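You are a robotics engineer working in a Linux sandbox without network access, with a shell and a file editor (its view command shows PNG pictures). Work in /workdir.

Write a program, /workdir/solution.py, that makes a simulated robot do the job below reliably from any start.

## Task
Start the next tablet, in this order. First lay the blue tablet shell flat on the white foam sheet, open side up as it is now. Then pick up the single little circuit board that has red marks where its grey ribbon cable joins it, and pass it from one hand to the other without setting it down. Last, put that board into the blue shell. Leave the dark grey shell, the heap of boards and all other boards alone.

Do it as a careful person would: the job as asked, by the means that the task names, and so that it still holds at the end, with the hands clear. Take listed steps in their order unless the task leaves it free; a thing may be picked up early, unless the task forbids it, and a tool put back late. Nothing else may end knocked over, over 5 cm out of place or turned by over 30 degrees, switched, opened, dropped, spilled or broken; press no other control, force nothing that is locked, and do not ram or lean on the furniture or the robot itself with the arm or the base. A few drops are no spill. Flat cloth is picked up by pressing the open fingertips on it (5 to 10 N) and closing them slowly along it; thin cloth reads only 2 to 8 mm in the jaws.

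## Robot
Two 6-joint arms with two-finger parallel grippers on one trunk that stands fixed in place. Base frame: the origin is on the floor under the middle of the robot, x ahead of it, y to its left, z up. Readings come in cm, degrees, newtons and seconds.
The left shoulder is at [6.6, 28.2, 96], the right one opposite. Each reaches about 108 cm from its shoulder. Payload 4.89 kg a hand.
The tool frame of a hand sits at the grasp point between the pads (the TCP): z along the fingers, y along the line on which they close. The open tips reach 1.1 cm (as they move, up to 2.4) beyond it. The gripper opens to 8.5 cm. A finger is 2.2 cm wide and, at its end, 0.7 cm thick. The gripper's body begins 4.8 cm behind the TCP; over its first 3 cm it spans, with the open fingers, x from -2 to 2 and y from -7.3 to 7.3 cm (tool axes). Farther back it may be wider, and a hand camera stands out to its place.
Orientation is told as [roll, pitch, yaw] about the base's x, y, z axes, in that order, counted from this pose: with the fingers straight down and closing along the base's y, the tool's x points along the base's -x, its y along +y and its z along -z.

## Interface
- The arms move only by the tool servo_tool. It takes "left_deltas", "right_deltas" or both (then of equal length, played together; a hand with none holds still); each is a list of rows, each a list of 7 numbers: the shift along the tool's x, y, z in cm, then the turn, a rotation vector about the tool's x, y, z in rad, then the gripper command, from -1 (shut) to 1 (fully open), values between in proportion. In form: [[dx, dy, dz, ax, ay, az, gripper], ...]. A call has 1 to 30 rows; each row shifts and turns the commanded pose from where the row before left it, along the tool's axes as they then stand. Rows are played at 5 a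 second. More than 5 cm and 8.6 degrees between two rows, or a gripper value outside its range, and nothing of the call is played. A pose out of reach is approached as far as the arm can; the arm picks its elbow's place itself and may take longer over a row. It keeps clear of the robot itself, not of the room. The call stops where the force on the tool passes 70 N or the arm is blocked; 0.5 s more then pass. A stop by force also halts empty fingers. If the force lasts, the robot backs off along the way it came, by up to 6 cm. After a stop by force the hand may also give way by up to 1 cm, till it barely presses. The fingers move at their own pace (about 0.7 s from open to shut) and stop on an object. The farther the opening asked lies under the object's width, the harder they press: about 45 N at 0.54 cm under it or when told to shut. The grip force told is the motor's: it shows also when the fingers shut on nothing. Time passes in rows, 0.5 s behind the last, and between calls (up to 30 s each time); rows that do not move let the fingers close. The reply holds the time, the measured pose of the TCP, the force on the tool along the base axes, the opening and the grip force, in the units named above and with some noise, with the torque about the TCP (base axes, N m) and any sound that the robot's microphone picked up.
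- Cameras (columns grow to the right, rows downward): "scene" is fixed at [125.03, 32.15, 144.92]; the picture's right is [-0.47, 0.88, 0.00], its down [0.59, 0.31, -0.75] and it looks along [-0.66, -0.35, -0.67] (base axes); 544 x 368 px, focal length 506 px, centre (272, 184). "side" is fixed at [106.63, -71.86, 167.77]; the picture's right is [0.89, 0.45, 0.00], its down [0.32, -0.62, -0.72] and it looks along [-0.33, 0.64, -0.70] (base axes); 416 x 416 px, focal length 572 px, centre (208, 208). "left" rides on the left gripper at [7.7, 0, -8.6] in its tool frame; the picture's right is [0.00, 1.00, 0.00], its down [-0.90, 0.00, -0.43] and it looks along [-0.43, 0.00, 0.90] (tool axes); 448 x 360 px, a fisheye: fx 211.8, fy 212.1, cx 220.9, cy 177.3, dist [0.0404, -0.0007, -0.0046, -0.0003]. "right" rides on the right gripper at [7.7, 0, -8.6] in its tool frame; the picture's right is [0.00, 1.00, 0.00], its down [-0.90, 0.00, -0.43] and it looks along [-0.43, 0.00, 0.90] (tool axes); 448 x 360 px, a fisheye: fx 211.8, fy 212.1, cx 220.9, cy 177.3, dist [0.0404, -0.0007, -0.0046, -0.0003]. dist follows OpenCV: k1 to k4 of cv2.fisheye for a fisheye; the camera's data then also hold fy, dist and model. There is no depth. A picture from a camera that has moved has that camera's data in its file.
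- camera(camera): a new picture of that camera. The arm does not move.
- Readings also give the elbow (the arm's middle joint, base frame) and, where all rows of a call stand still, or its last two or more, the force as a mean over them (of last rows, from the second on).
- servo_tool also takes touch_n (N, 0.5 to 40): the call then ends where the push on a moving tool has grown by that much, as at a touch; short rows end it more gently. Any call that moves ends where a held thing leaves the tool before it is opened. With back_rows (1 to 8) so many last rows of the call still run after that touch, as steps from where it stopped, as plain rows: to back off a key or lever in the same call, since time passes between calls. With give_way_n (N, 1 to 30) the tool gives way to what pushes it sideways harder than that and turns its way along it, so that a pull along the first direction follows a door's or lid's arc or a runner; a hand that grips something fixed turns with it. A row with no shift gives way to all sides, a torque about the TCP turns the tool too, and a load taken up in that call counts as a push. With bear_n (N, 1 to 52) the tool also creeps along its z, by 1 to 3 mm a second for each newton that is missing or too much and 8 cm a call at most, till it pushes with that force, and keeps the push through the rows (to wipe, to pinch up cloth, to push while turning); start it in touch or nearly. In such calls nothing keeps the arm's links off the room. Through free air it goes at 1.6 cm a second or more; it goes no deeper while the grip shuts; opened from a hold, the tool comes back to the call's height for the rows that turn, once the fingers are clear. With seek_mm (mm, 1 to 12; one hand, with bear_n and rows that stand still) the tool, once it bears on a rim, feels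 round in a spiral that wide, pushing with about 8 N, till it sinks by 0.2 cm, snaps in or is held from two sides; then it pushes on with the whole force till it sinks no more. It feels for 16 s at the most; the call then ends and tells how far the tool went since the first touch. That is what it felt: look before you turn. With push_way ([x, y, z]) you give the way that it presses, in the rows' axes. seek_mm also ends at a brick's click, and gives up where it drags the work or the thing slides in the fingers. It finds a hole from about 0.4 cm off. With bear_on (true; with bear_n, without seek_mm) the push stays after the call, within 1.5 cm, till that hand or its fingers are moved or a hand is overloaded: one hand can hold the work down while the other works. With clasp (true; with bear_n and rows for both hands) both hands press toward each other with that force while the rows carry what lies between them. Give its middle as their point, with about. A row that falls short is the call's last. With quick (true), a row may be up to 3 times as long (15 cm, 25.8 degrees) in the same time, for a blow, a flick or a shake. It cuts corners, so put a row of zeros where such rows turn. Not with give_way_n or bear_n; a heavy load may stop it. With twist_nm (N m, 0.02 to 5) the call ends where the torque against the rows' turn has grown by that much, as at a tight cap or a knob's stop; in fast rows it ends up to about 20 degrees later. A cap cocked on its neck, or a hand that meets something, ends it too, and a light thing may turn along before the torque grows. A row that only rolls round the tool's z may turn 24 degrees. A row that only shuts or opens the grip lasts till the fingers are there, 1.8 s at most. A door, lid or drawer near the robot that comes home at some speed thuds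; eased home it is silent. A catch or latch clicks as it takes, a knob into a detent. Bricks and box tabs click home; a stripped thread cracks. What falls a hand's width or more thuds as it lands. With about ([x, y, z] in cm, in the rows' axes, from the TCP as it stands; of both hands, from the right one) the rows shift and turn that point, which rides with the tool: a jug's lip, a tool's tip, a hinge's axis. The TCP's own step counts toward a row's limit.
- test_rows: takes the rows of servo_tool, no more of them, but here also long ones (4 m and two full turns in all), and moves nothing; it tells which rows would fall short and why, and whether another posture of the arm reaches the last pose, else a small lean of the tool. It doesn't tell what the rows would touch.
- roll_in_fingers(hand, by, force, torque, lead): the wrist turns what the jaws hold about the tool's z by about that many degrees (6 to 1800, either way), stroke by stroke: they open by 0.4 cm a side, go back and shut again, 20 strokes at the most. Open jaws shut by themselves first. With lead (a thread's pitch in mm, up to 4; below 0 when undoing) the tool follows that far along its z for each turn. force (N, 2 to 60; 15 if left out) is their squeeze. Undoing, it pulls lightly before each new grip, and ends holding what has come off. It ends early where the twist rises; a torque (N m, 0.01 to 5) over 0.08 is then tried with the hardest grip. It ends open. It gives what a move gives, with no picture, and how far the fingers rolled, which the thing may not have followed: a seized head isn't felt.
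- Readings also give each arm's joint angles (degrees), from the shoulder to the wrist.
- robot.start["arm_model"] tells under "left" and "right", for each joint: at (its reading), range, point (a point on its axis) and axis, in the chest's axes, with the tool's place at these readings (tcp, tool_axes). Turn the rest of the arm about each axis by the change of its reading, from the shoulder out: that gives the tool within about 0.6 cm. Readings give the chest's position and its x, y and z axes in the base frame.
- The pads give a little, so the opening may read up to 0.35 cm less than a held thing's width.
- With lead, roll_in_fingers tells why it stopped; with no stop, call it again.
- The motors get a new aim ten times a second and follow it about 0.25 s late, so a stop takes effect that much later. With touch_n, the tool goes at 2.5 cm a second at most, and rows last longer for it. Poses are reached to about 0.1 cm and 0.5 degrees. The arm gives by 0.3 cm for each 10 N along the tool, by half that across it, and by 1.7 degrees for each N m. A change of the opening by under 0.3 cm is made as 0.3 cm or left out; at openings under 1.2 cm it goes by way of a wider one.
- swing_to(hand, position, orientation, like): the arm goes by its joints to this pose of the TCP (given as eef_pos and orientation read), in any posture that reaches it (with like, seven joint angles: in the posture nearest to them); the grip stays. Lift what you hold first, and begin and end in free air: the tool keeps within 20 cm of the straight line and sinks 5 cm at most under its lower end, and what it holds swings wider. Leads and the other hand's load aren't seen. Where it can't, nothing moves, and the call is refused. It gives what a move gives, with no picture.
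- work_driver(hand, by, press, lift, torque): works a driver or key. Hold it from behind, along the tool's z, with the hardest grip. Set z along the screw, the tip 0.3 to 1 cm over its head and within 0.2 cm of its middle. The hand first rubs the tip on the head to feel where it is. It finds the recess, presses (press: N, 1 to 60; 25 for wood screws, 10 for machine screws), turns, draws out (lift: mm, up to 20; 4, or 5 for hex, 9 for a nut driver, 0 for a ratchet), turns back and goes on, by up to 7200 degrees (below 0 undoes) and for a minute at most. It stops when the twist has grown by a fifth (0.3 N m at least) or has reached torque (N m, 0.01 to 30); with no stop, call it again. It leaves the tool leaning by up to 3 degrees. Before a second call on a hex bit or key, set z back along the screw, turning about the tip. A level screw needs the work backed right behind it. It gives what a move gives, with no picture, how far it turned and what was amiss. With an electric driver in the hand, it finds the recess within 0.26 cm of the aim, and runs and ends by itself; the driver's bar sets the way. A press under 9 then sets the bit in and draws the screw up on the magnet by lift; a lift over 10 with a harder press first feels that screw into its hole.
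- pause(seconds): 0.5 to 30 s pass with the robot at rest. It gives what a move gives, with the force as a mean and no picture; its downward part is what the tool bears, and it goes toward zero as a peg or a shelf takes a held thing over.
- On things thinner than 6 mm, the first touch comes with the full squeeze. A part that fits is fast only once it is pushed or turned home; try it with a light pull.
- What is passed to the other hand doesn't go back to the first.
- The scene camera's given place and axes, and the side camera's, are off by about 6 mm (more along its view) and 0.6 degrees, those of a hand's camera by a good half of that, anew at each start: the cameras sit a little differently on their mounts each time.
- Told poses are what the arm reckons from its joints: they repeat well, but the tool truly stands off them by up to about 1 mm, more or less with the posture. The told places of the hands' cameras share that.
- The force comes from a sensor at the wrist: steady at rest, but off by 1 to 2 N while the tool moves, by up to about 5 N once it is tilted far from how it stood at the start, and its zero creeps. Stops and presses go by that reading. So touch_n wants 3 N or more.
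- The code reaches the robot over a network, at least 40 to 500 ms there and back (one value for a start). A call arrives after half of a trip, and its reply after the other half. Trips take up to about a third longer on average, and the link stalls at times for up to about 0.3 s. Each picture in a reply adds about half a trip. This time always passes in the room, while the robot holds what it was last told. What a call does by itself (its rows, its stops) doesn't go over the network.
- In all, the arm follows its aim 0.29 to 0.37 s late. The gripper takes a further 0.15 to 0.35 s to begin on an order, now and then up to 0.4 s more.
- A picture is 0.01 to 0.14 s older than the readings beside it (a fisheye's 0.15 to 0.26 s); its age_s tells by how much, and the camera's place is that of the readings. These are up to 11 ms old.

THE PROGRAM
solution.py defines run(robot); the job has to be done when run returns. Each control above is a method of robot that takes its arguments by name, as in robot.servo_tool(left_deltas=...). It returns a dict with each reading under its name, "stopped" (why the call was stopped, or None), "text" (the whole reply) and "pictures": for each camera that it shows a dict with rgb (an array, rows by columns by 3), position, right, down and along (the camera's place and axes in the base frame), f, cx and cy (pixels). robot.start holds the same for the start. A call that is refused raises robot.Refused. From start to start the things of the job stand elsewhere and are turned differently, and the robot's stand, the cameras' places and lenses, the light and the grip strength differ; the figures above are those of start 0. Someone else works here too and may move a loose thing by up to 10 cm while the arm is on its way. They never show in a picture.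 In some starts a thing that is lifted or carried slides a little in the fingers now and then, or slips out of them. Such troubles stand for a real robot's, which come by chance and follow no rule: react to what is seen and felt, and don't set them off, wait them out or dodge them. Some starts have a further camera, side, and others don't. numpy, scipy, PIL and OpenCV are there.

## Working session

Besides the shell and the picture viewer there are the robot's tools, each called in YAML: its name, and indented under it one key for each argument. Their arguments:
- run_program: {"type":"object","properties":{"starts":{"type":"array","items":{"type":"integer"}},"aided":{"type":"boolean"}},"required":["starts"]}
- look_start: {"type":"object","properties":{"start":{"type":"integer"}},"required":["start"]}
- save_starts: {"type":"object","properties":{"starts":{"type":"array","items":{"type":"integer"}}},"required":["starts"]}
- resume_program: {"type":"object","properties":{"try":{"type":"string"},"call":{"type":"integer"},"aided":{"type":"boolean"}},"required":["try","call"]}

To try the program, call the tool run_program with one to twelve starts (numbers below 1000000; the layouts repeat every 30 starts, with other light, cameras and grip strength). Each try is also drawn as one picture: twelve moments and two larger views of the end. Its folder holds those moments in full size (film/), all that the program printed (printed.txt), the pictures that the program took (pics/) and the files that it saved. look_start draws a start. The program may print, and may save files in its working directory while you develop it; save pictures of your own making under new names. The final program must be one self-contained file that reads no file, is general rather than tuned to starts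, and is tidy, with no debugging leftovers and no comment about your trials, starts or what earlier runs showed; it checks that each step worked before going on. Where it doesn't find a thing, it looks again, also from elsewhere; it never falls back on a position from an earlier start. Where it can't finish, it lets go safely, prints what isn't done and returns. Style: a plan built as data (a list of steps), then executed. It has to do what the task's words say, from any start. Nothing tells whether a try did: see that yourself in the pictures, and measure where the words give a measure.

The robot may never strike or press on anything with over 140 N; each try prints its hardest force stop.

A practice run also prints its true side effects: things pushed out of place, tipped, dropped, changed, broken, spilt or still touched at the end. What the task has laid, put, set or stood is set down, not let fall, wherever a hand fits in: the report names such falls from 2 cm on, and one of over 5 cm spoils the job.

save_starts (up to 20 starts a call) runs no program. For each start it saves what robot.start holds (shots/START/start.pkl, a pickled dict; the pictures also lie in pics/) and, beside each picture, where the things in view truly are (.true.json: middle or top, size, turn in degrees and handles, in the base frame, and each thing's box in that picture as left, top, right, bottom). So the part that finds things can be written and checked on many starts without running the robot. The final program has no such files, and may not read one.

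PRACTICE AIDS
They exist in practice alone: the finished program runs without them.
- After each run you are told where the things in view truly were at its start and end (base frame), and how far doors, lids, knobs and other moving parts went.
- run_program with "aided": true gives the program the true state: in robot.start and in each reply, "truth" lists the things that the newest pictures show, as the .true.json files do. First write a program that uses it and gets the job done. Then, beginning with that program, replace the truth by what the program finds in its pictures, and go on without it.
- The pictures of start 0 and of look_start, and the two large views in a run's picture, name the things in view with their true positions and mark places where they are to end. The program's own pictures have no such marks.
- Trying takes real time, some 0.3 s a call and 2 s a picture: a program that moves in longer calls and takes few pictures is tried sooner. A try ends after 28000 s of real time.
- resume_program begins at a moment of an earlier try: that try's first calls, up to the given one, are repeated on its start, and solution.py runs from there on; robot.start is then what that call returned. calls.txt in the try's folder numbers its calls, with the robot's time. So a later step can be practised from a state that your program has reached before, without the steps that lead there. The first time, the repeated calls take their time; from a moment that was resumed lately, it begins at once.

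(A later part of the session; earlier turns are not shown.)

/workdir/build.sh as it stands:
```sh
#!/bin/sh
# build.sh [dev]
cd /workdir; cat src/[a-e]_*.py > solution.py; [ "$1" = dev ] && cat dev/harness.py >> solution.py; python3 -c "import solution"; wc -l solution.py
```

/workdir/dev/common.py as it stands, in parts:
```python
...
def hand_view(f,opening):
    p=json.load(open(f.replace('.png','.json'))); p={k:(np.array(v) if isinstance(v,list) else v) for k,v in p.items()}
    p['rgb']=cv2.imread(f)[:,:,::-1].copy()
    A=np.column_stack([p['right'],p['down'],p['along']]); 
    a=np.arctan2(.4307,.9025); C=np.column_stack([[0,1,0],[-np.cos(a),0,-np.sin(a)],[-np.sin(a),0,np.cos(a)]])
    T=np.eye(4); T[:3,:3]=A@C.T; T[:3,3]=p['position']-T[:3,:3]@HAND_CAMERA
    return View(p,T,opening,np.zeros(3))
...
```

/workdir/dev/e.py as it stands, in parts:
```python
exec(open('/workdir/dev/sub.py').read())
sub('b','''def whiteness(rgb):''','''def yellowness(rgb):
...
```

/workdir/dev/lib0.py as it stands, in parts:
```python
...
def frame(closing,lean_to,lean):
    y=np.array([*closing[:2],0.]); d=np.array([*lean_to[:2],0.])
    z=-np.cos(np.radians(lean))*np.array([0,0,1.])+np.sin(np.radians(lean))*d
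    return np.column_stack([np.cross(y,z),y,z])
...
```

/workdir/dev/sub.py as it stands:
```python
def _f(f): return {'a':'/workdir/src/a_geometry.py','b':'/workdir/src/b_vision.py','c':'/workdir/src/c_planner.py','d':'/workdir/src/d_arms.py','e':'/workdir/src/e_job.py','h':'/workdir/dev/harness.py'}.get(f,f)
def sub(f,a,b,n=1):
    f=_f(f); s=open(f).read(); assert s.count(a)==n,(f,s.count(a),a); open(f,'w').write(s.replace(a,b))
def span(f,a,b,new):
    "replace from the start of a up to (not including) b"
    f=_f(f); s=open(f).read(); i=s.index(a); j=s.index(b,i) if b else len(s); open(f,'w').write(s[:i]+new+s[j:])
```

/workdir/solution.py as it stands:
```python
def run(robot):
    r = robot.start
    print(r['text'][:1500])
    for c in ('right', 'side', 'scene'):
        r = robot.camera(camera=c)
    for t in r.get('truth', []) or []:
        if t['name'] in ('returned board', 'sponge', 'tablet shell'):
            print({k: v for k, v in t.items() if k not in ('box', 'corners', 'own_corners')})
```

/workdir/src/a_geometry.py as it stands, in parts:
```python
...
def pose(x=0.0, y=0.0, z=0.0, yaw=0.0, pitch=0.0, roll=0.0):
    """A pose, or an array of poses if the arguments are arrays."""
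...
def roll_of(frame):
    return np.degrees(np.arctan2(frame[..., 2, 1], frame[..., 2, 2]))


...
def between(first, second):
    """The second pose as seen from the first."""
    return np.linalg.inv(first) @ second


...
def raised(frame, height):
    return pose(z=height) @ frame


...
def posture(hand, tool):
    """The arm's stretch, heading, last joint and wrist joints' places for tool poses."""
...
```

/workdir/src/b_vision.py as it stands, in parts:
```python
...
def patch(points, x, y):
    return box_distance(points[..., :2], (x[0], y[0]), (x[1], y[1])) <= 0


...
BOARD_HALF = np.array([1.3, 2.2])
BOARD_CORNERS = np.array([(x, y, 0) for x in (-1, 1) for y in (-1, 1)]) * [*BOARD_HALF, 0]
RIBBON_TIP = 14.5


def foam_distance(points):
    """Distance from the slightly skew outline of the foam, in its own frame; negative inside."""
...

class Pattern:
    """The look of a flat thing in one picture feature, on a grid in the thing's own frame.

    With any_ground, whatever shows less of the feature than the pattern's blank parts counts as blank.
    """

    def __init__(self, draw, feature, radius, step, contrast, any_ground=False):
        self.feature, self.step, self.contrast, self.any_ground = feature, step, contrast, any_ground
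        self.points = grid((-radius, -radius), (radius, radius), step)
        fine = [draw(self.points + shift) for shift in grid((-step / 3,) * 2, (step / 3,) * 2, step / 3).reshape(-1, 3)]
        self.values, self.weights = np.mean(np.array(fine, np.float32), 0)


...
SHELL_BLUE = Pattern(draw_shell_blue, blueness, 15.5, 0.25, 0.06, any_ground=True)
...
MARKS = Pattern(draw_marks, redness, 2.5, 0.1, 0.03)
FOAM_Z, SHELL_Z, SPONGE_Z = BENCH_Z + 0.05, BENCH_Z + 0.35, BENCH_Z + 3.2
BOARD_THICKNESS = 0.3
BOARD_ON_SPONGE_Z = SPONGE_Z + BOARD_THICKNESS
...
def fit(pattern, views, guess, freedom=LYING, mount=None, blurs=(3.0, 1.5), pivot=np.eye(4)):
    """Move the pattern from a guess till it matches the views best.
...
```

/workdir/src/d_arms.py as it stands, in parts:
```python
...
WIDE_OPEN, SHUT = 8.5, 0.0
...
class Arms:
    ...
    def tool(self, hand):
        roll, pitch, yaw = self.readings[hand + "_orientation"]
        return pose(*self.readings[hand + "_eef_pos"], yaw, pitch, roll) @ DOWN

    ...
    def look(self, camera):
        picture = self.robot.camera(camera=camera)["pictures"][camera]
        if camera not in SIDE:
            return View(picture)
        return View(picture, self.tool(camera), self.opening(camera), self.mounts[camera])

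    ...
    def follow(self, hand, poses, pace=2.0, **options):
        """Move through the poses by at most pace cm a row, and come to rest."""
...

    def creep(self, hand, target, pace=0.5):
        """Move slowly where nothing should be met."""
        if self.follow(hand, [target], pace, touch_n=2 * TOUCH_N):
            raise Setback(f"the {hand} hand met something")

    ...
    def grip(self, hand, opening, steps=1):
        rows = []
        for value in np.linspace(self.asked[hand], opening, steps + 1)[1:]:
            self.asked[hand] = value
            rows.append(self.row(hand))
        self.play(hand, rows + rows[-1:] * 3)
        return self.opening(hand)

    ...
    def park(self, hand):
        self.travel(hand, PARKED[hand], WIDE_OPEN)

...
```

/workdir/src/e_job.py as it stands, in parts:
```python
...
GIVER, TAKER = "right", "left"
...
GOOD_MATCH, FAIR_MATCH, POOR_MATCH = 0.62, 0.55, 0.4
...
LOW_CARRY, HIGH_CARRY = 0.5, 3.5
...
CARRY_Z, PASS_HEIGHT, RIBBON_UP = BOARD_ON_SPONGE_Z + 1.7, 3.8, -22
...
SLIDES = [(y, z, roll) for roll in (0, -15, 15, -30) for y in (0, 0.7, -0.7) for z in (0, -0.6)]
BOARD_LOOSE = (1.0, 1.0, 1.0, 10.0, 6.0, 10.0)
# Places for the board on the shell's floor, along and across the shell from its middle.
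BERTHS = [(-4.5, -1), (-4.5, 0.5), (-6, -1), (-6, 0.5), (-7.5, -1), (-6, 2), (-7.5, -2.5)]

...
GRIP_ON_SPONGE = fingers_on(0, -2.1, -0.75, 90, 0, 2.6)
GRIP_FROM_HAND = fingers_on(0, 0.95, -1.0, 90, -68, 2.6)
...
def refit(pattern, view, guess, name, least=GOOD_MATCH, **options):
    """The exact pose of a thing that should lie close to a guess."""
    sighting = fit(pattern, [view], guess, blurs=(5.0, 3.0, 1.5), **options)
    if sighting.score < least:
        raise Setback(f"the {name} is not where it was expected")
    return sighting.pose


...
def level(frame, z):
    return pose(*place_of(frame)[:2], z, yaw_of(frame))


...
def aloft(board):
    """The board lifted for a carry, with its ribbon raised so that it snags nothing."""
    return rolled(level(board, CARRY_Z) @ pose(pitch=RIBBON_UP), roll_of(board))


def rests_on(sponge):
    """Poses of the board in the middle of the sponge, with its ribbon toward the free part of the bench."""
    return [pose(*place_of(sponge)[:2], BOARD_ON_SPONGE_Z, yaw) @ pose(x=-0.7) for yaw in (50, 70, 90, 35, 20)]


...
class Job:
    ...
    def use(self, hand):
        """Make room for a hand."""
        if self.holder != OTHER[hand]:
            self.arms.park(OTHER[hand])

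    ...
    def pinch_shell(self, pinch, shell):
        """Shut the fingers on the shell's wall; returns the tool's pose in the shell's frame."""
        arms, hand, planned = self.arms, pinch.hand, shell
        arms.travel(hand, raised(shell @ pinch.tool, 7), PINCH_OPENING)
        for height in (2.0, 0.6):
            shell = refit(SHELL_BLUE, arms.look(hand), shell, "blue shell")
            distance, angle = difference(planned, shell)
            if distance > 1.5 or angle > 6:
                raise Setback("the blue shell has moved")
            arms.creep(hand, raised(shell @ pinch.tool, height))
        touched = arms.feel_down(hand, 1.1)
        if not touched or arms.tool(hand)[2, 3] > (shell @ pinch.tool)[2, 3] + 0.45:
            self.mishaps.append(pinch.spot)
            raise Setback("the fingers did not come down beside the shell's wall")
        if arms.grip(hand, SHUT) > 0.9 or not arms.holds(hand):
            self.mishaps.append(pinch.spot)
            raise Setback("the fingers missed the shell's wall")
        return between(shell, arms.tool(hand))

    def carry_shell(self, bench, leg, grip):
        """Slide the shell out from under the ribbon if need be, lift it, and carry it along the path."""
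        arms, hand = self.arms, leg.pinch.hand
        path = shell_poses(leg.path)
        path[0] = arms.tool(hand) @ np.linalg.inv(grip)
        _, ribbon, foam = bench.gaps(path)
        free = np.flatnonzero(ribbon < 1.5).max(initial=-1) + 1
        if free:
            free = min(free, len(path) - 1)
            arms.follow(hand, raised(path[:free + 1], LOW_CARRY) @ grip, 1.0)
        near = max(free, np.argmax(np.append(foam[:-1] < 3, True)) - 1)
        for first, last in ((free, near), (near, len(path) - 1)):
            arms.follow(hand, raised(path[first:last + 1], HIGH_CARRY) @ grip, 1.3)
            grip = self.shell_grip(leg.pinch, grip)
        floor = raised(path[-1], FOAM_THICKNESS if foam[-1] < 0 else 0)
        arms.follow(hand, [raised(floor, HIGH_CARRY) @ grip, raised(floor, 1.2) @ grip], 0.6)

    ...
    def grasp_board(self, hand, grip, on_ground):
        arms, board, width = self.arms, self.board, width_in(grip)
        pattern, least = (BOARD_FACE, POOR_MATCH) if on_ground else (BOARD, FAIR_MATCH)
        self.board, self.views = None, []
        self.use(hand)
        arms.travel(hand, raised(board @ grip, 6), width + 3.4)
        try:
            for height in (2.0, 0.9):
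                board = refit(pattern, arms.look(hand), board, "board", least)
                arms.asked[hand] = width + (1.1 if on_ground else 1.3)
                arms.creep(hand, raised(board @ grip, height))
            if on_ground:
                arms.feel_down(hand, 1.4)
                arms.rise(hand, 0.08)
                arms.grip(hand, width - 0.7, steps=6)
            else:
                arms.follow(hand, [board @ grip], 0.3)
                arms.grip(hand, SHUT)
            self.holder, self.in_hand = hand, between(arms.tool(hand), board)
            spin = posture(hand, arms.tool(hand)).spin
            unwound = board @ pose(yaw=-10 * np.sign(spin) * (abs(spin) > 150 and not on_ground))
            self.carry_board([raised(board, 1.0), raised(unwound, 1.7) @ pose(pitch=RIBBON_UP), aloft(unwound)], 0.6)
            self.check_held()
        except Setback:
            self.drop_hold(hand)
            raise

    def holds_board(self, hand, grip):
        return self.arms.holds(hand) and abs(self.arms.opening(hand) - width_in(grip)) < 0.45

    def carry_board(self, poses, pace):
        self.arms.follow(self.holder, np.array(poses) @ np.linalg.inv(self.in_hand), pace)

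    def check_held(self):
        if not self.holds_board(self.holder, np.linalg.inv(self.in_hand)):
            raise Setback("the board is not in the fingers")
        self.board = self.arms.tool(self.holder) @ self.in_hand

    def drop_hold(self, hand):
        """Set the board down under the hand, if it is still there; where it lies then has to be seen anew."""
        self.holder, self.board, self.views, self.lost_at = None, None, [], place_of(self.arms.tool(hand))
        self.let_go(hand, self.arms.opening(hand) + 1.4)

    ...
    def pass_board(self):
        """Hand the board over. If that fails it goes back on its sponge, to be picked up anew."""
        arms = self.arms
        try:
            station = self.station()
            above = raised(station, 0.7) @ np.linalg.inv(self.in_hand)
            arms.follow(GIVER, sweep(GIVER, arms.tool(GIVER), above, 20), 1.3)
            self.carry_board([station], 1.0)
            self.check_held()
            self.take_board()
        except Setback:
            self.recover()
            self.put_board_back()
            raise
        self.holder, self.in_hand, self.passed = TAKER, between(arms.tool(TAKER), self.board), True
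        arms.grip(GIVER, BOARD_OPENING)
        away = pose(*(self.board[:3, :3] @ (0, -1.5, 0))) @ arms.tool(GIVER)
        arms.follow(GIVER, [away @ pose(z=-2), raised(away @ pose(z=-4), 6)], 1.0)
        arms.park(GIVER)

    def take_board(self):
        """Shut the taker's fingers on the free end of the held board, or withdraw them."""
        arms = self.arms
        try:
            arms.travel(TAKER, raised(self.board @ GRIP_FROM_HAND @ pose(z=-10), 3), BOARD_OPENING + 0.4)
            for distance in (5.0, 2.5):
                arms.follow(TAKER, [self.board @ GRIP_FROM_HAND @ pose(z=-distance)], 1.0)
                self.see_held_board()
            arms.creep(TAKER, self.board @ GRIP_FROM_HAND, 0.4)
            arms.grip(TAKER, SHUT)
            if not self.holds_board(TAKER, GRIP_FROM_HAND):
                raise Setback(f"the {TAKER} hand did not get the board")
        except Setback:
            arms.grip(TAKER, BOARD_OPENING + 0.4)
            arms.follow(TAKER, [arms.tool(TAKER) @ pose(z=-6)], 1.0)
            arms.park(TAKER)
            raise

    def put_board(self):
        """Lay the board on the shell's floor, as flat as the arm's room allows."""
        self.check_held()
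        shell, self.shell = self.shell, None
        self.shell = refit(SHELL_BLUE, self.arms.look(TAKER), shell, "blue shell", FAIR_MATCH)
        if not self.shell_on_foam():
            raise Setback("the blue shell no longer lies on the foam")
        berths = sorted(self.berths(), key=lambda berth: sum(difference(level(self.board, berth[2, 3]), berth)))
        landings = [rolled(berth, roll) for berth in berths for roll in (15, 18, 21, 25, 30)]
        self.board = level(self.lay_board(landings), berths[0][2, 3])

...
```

```bash
cd /workdir && cat > /tmp/ed.py <<'EOF'
exec(open('/workdir/dev/sub.py').read())
# ribbon pattern
sub('b','''RIBBON_TIP = 14.5
''','''RIBBON_TIP = 14.5
# The outer part of the ribbon as it sags from a board in the air, in the board's frame.
SAGGING_RIBBON = pose(BOARD_HALF[0], 0, -0.1, pitch=24.5) @ pose(6.6, pitch=8.5) @ pose(2.0)
''')
sub('b','''class Pattern:
''','''def draw_ribbon(points):
    """A stretch of the light ribbon, along x."""
    return np.abs(points[..., 1]) < 0.4, patch(points, (-2.5, 2.5), (-1.3, 1.3))


class Pattern:
''')
sub('b','''FOAM_Z, SHELL_Z''','''RIBBON = Pattern(draw_ribbon, whiteness, 2.5, 0.1, 0.2)
FOAM_Z, SHELL_Z''')
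# creep along several poses
sub('d','''    def creep(self, hand, target, pace=0.5):''','''    def creep(self, hand, poses, pace=0.5):''')
sub('d','''        if self.follow(hand, [target], pace, touch_n''','''        if self.follow(hand, poses, pace, touch_n''')
sub('e','''arms.creep(hand, raised(shell @ pinch.tool, height))''','''arms.creep(hand, [raised(shell @ pinch.tool, height)])''')
sub('e','''arms.creep(hand, raised(board @ grip, height))''','''arms.creep(hand, [raised(board @ grip, height)])''')
sub('e','''arms.follow(hand, raised(path[:free + 1], LOW_CARRY) @ grip, 1.0)''','''arms.creep(hand, raised(path[:free + 1], LOW_CARRY) @ grip, 1.0)''')
# lifting and freeing
span('e','''                arms.grip(hand, SHUT)
            self.holder, self.in_hand = hand''','''        except Setback:
            self.drop_hold(hand)''','''                arms.grip(hand, SHUT)
                board = level(arms.tool(hand) @ np.linalg.inv(GRIP_ON_SPONGE), board[2, 3])
            self.holder, self.in_hand = hand, between(arms.tool(hand), board)
            self.lift_board(board)
            if not on_ground:
                self.free_ribbon()
''')
sub('e','''    def holds_board(self, hand, grip):''','''    def lift_board(self, board):
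        """Lift the board, and turn it a little where the wrist is near the end of its range."""
        spin = posture(self.holder, self.arms.tool(self.holder)).spin
        unwound = board @ pose(yaw=-10 * np.sign(spin) * (abs(spin) > 150 and board[2, 3] > SPONGE_Z))
        self.carry_board([raised(board, 1.0), raised(unwound, 1.7) @ pose(pitch=RIBBON_UP), aloft(unwound)], 0.6)
        self.check_held()

    def free_ribbon(self):
        """A ribbon that does not rise with the board is caught in the sponge; it is slid out over the sponge's edge."""
        for _ in range(2):
            ribbon = fit(RIBBON, [self.arms.look(GIVER)], self.board @ SAGGING_RIBBON, RIBBON_SWAY, blurs=(5.0, 3.0, 1.5))
            if ribbon.score > FAIR_MATCH:
                return
            board = level(self.board, BOARD_ON_SPONGE_Z)
            ahead = board @ pose(x=2.5)
            self.carry_board([raised(board, 1.0), raised(board, 0.5), raised(ahead, 0.5)], 0.5)
            self.lift_board(ahead)

    def holds_board(self, hand, grip):''')
sub('e','''BOARD_LOOSE = (1.0, 1.0, 1.0, 10.0, 6.0, 10.0)
''','''BOARD_LOOSE = (1.0, 1.0, 1.0, 10.0, 6.0, 10.0)
RIBBON_SWAY = (0, 0.4, 0, 4.0, 0, 0)
''')
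sub('e','''for yaw in (50, 70, 90, 35, 20)]''','''for yaw in (70, 90, 50, 35, 20)]''')
# the meeting
sub('e','''    def take_board(self):''','''    def meeting(self, distance=0.0):
        """The taker's pose on the free end, or short of it. The hands keep their angle even if the board has tipped."""
        tipped = roll_of(GRIP_ON_SPONGE @ self.in_hand)
        return self.board @ pose(y=1.3, roll=-tipped) @ pose(y=-1.3) @ GRIP_FROM_HAND @ pose(z=-distance)

    def take_board(self):''')
sub('e','''raised(self.board @ GRIP_FROM_HAND @ pose(z=-10), 3)''','''raised(self.meeting(10), 3)''')
sub('e','''[self.board @ GRIP_FROM_HAND @ pose(z=-distance)]''','''[self.meeting(distance)]''')
sub('e','''arms.creep(TAKER, self.board @ GRIP_FROM_HAND, 0.4)''','''arms.creep(TAKER, [self.meeting()], 0.4)''')
sub('e','''raised(away @ pose(z=-4), 6)], 1.0)
        arms.park(GIVER)
''','''raised(away @ pose(z=-4), 6)], 1.0)
''')
sub('e','''        self.check_held()
        shell, self.shell = self.shell, None
        self.shell = refit(SHELL_BLUE, self.arms.look(TAKER)''','''        self.use(TAKER)
        self.check_held()
        shell, self.shell = self.shell, None
        self.shell = refit(SHELL_BLUE, self.arms.look(TAKER)''')
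sub('e','''for roll in (15, 18, 21, 25, 30)]''','''for roll in (15, 18, 21, 25, 30, 36, 42)]''')
EOF
python3 /tmp/ed.py && ./build.sh && awk 'length>120 {print FILENAME": "FNR": "length}' solution.py; grep -n "creep" src/*.py
cat > /tmp/s.py <<'EOF'
exec(open('/workdir/dev/common.py').read())
fs=sorted(glob.glob('/workdir/runs/030_start442/pics/*right.png'))
for r in sorted(glob.glob('/workdir/runs/022_*'))[:6]: fs.append(sorted(glob.glob(r+'/pics/*right.png'))[-2])
for f in fs:
    v=hand_view(f,2.5); b=v.tool@np.linalg.inv(GRIP_ON_SPONGE); out=[]
    for d in (pose(),pose(y=.7),pose(y=-.7),pose(z=-.6),pose(roll=15),pose(roll=-15)):
        s=fit(RIBBON,[v],b@d@SAGGING_RIBBON,RIBBON_SWAY,blurs=(5.,3.,1.5)); out.append('%.2f/%.1f/%.1f'%(s.score,s.seen,between(b@d@SAGGING_RIBBON,s.pose)[1,3]))
    print(f[14:],*out)
EOF
python3 /tmp/s.py
```

```text
1384 solution.py
solution.py: 1193: 122
src/d_arms.py:68:    def creep(self, hand, poses, pace=0.5):
src/e_job.py:238:            arms.creep(hand, [raised(shell @ pinch.tool, height)])
src/e_job.py:257:            arms.creep(hand, raised(path[:free + 1], LOW_CARRY) @ grip, 1.0)
src/e_job.py:366:                arms.creep(hand, [raised(board @ grip, height)])
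src/e_job.py:503:            arms.creep(TAKER, [self.meeting()], 0.4)
030_start442/pics/110_right.png 0.05/1.0/0.1 0.05/0.9/-0.6 0.05/1.0/0.4 0.07/0.9/0.8 0.04/0.9/-0.8 0.02/1.0/0.4
030_start442/pics/120_right.png 0.94/0.9/0.2 0.94/0.9/-0.5 0.94/0.9/0.9 0.95/0.9/0.9 0.91/0.9/-0.7 0.05/1.0/-0.4
022_start130/pics/088_right.png 0.96/1.0/0.0 0.96/1.0/-0.7 0.96/1.0/0.7 0.95/1.0/0.7 0.94/1.0/-0.9 -0.28/1.0/-0.1
022_start131/pics/172_right.png 0.94/1.0/-0.3 0.07/0.7/0.9 0.94/1.0/0.4 0.96/1.0/0.3 -0.15/0.5/0.5 0.91/1.0/0.8
022_start132/pics/088_right.png 0.96/0.9/0.2 0.96/0.9/-0.5 0.96/0.9/0.9 0.95/0.9/0.9 0.97/0.9/-0.7 0.45/1.0/-0.8
022_start133/pics/089_right.png 0.94/1.0/-0.6 -0.01/0.7/0.6 0.94/1.0/0.1 0.96/1.0/0.0 -0.16/0.6/0.3 0.88/1.0/0.4
022_start134/pics/088_right.png 0.93/1.0/-0.1 0.93/1.0/-0.8 0.93/1.0/0.6 0.94/1.0/0.6 0.93/1.0/-1.0 0.87/1.0/1.1
022_start135/pics/088_right.png 0.95/1.0/-0.0 0.95/1.0/-0.7 0.95/1.0/0.7 0.96/1.0/0.6 0.96/1.0/-0.9 0.88/1.0/1.2
```

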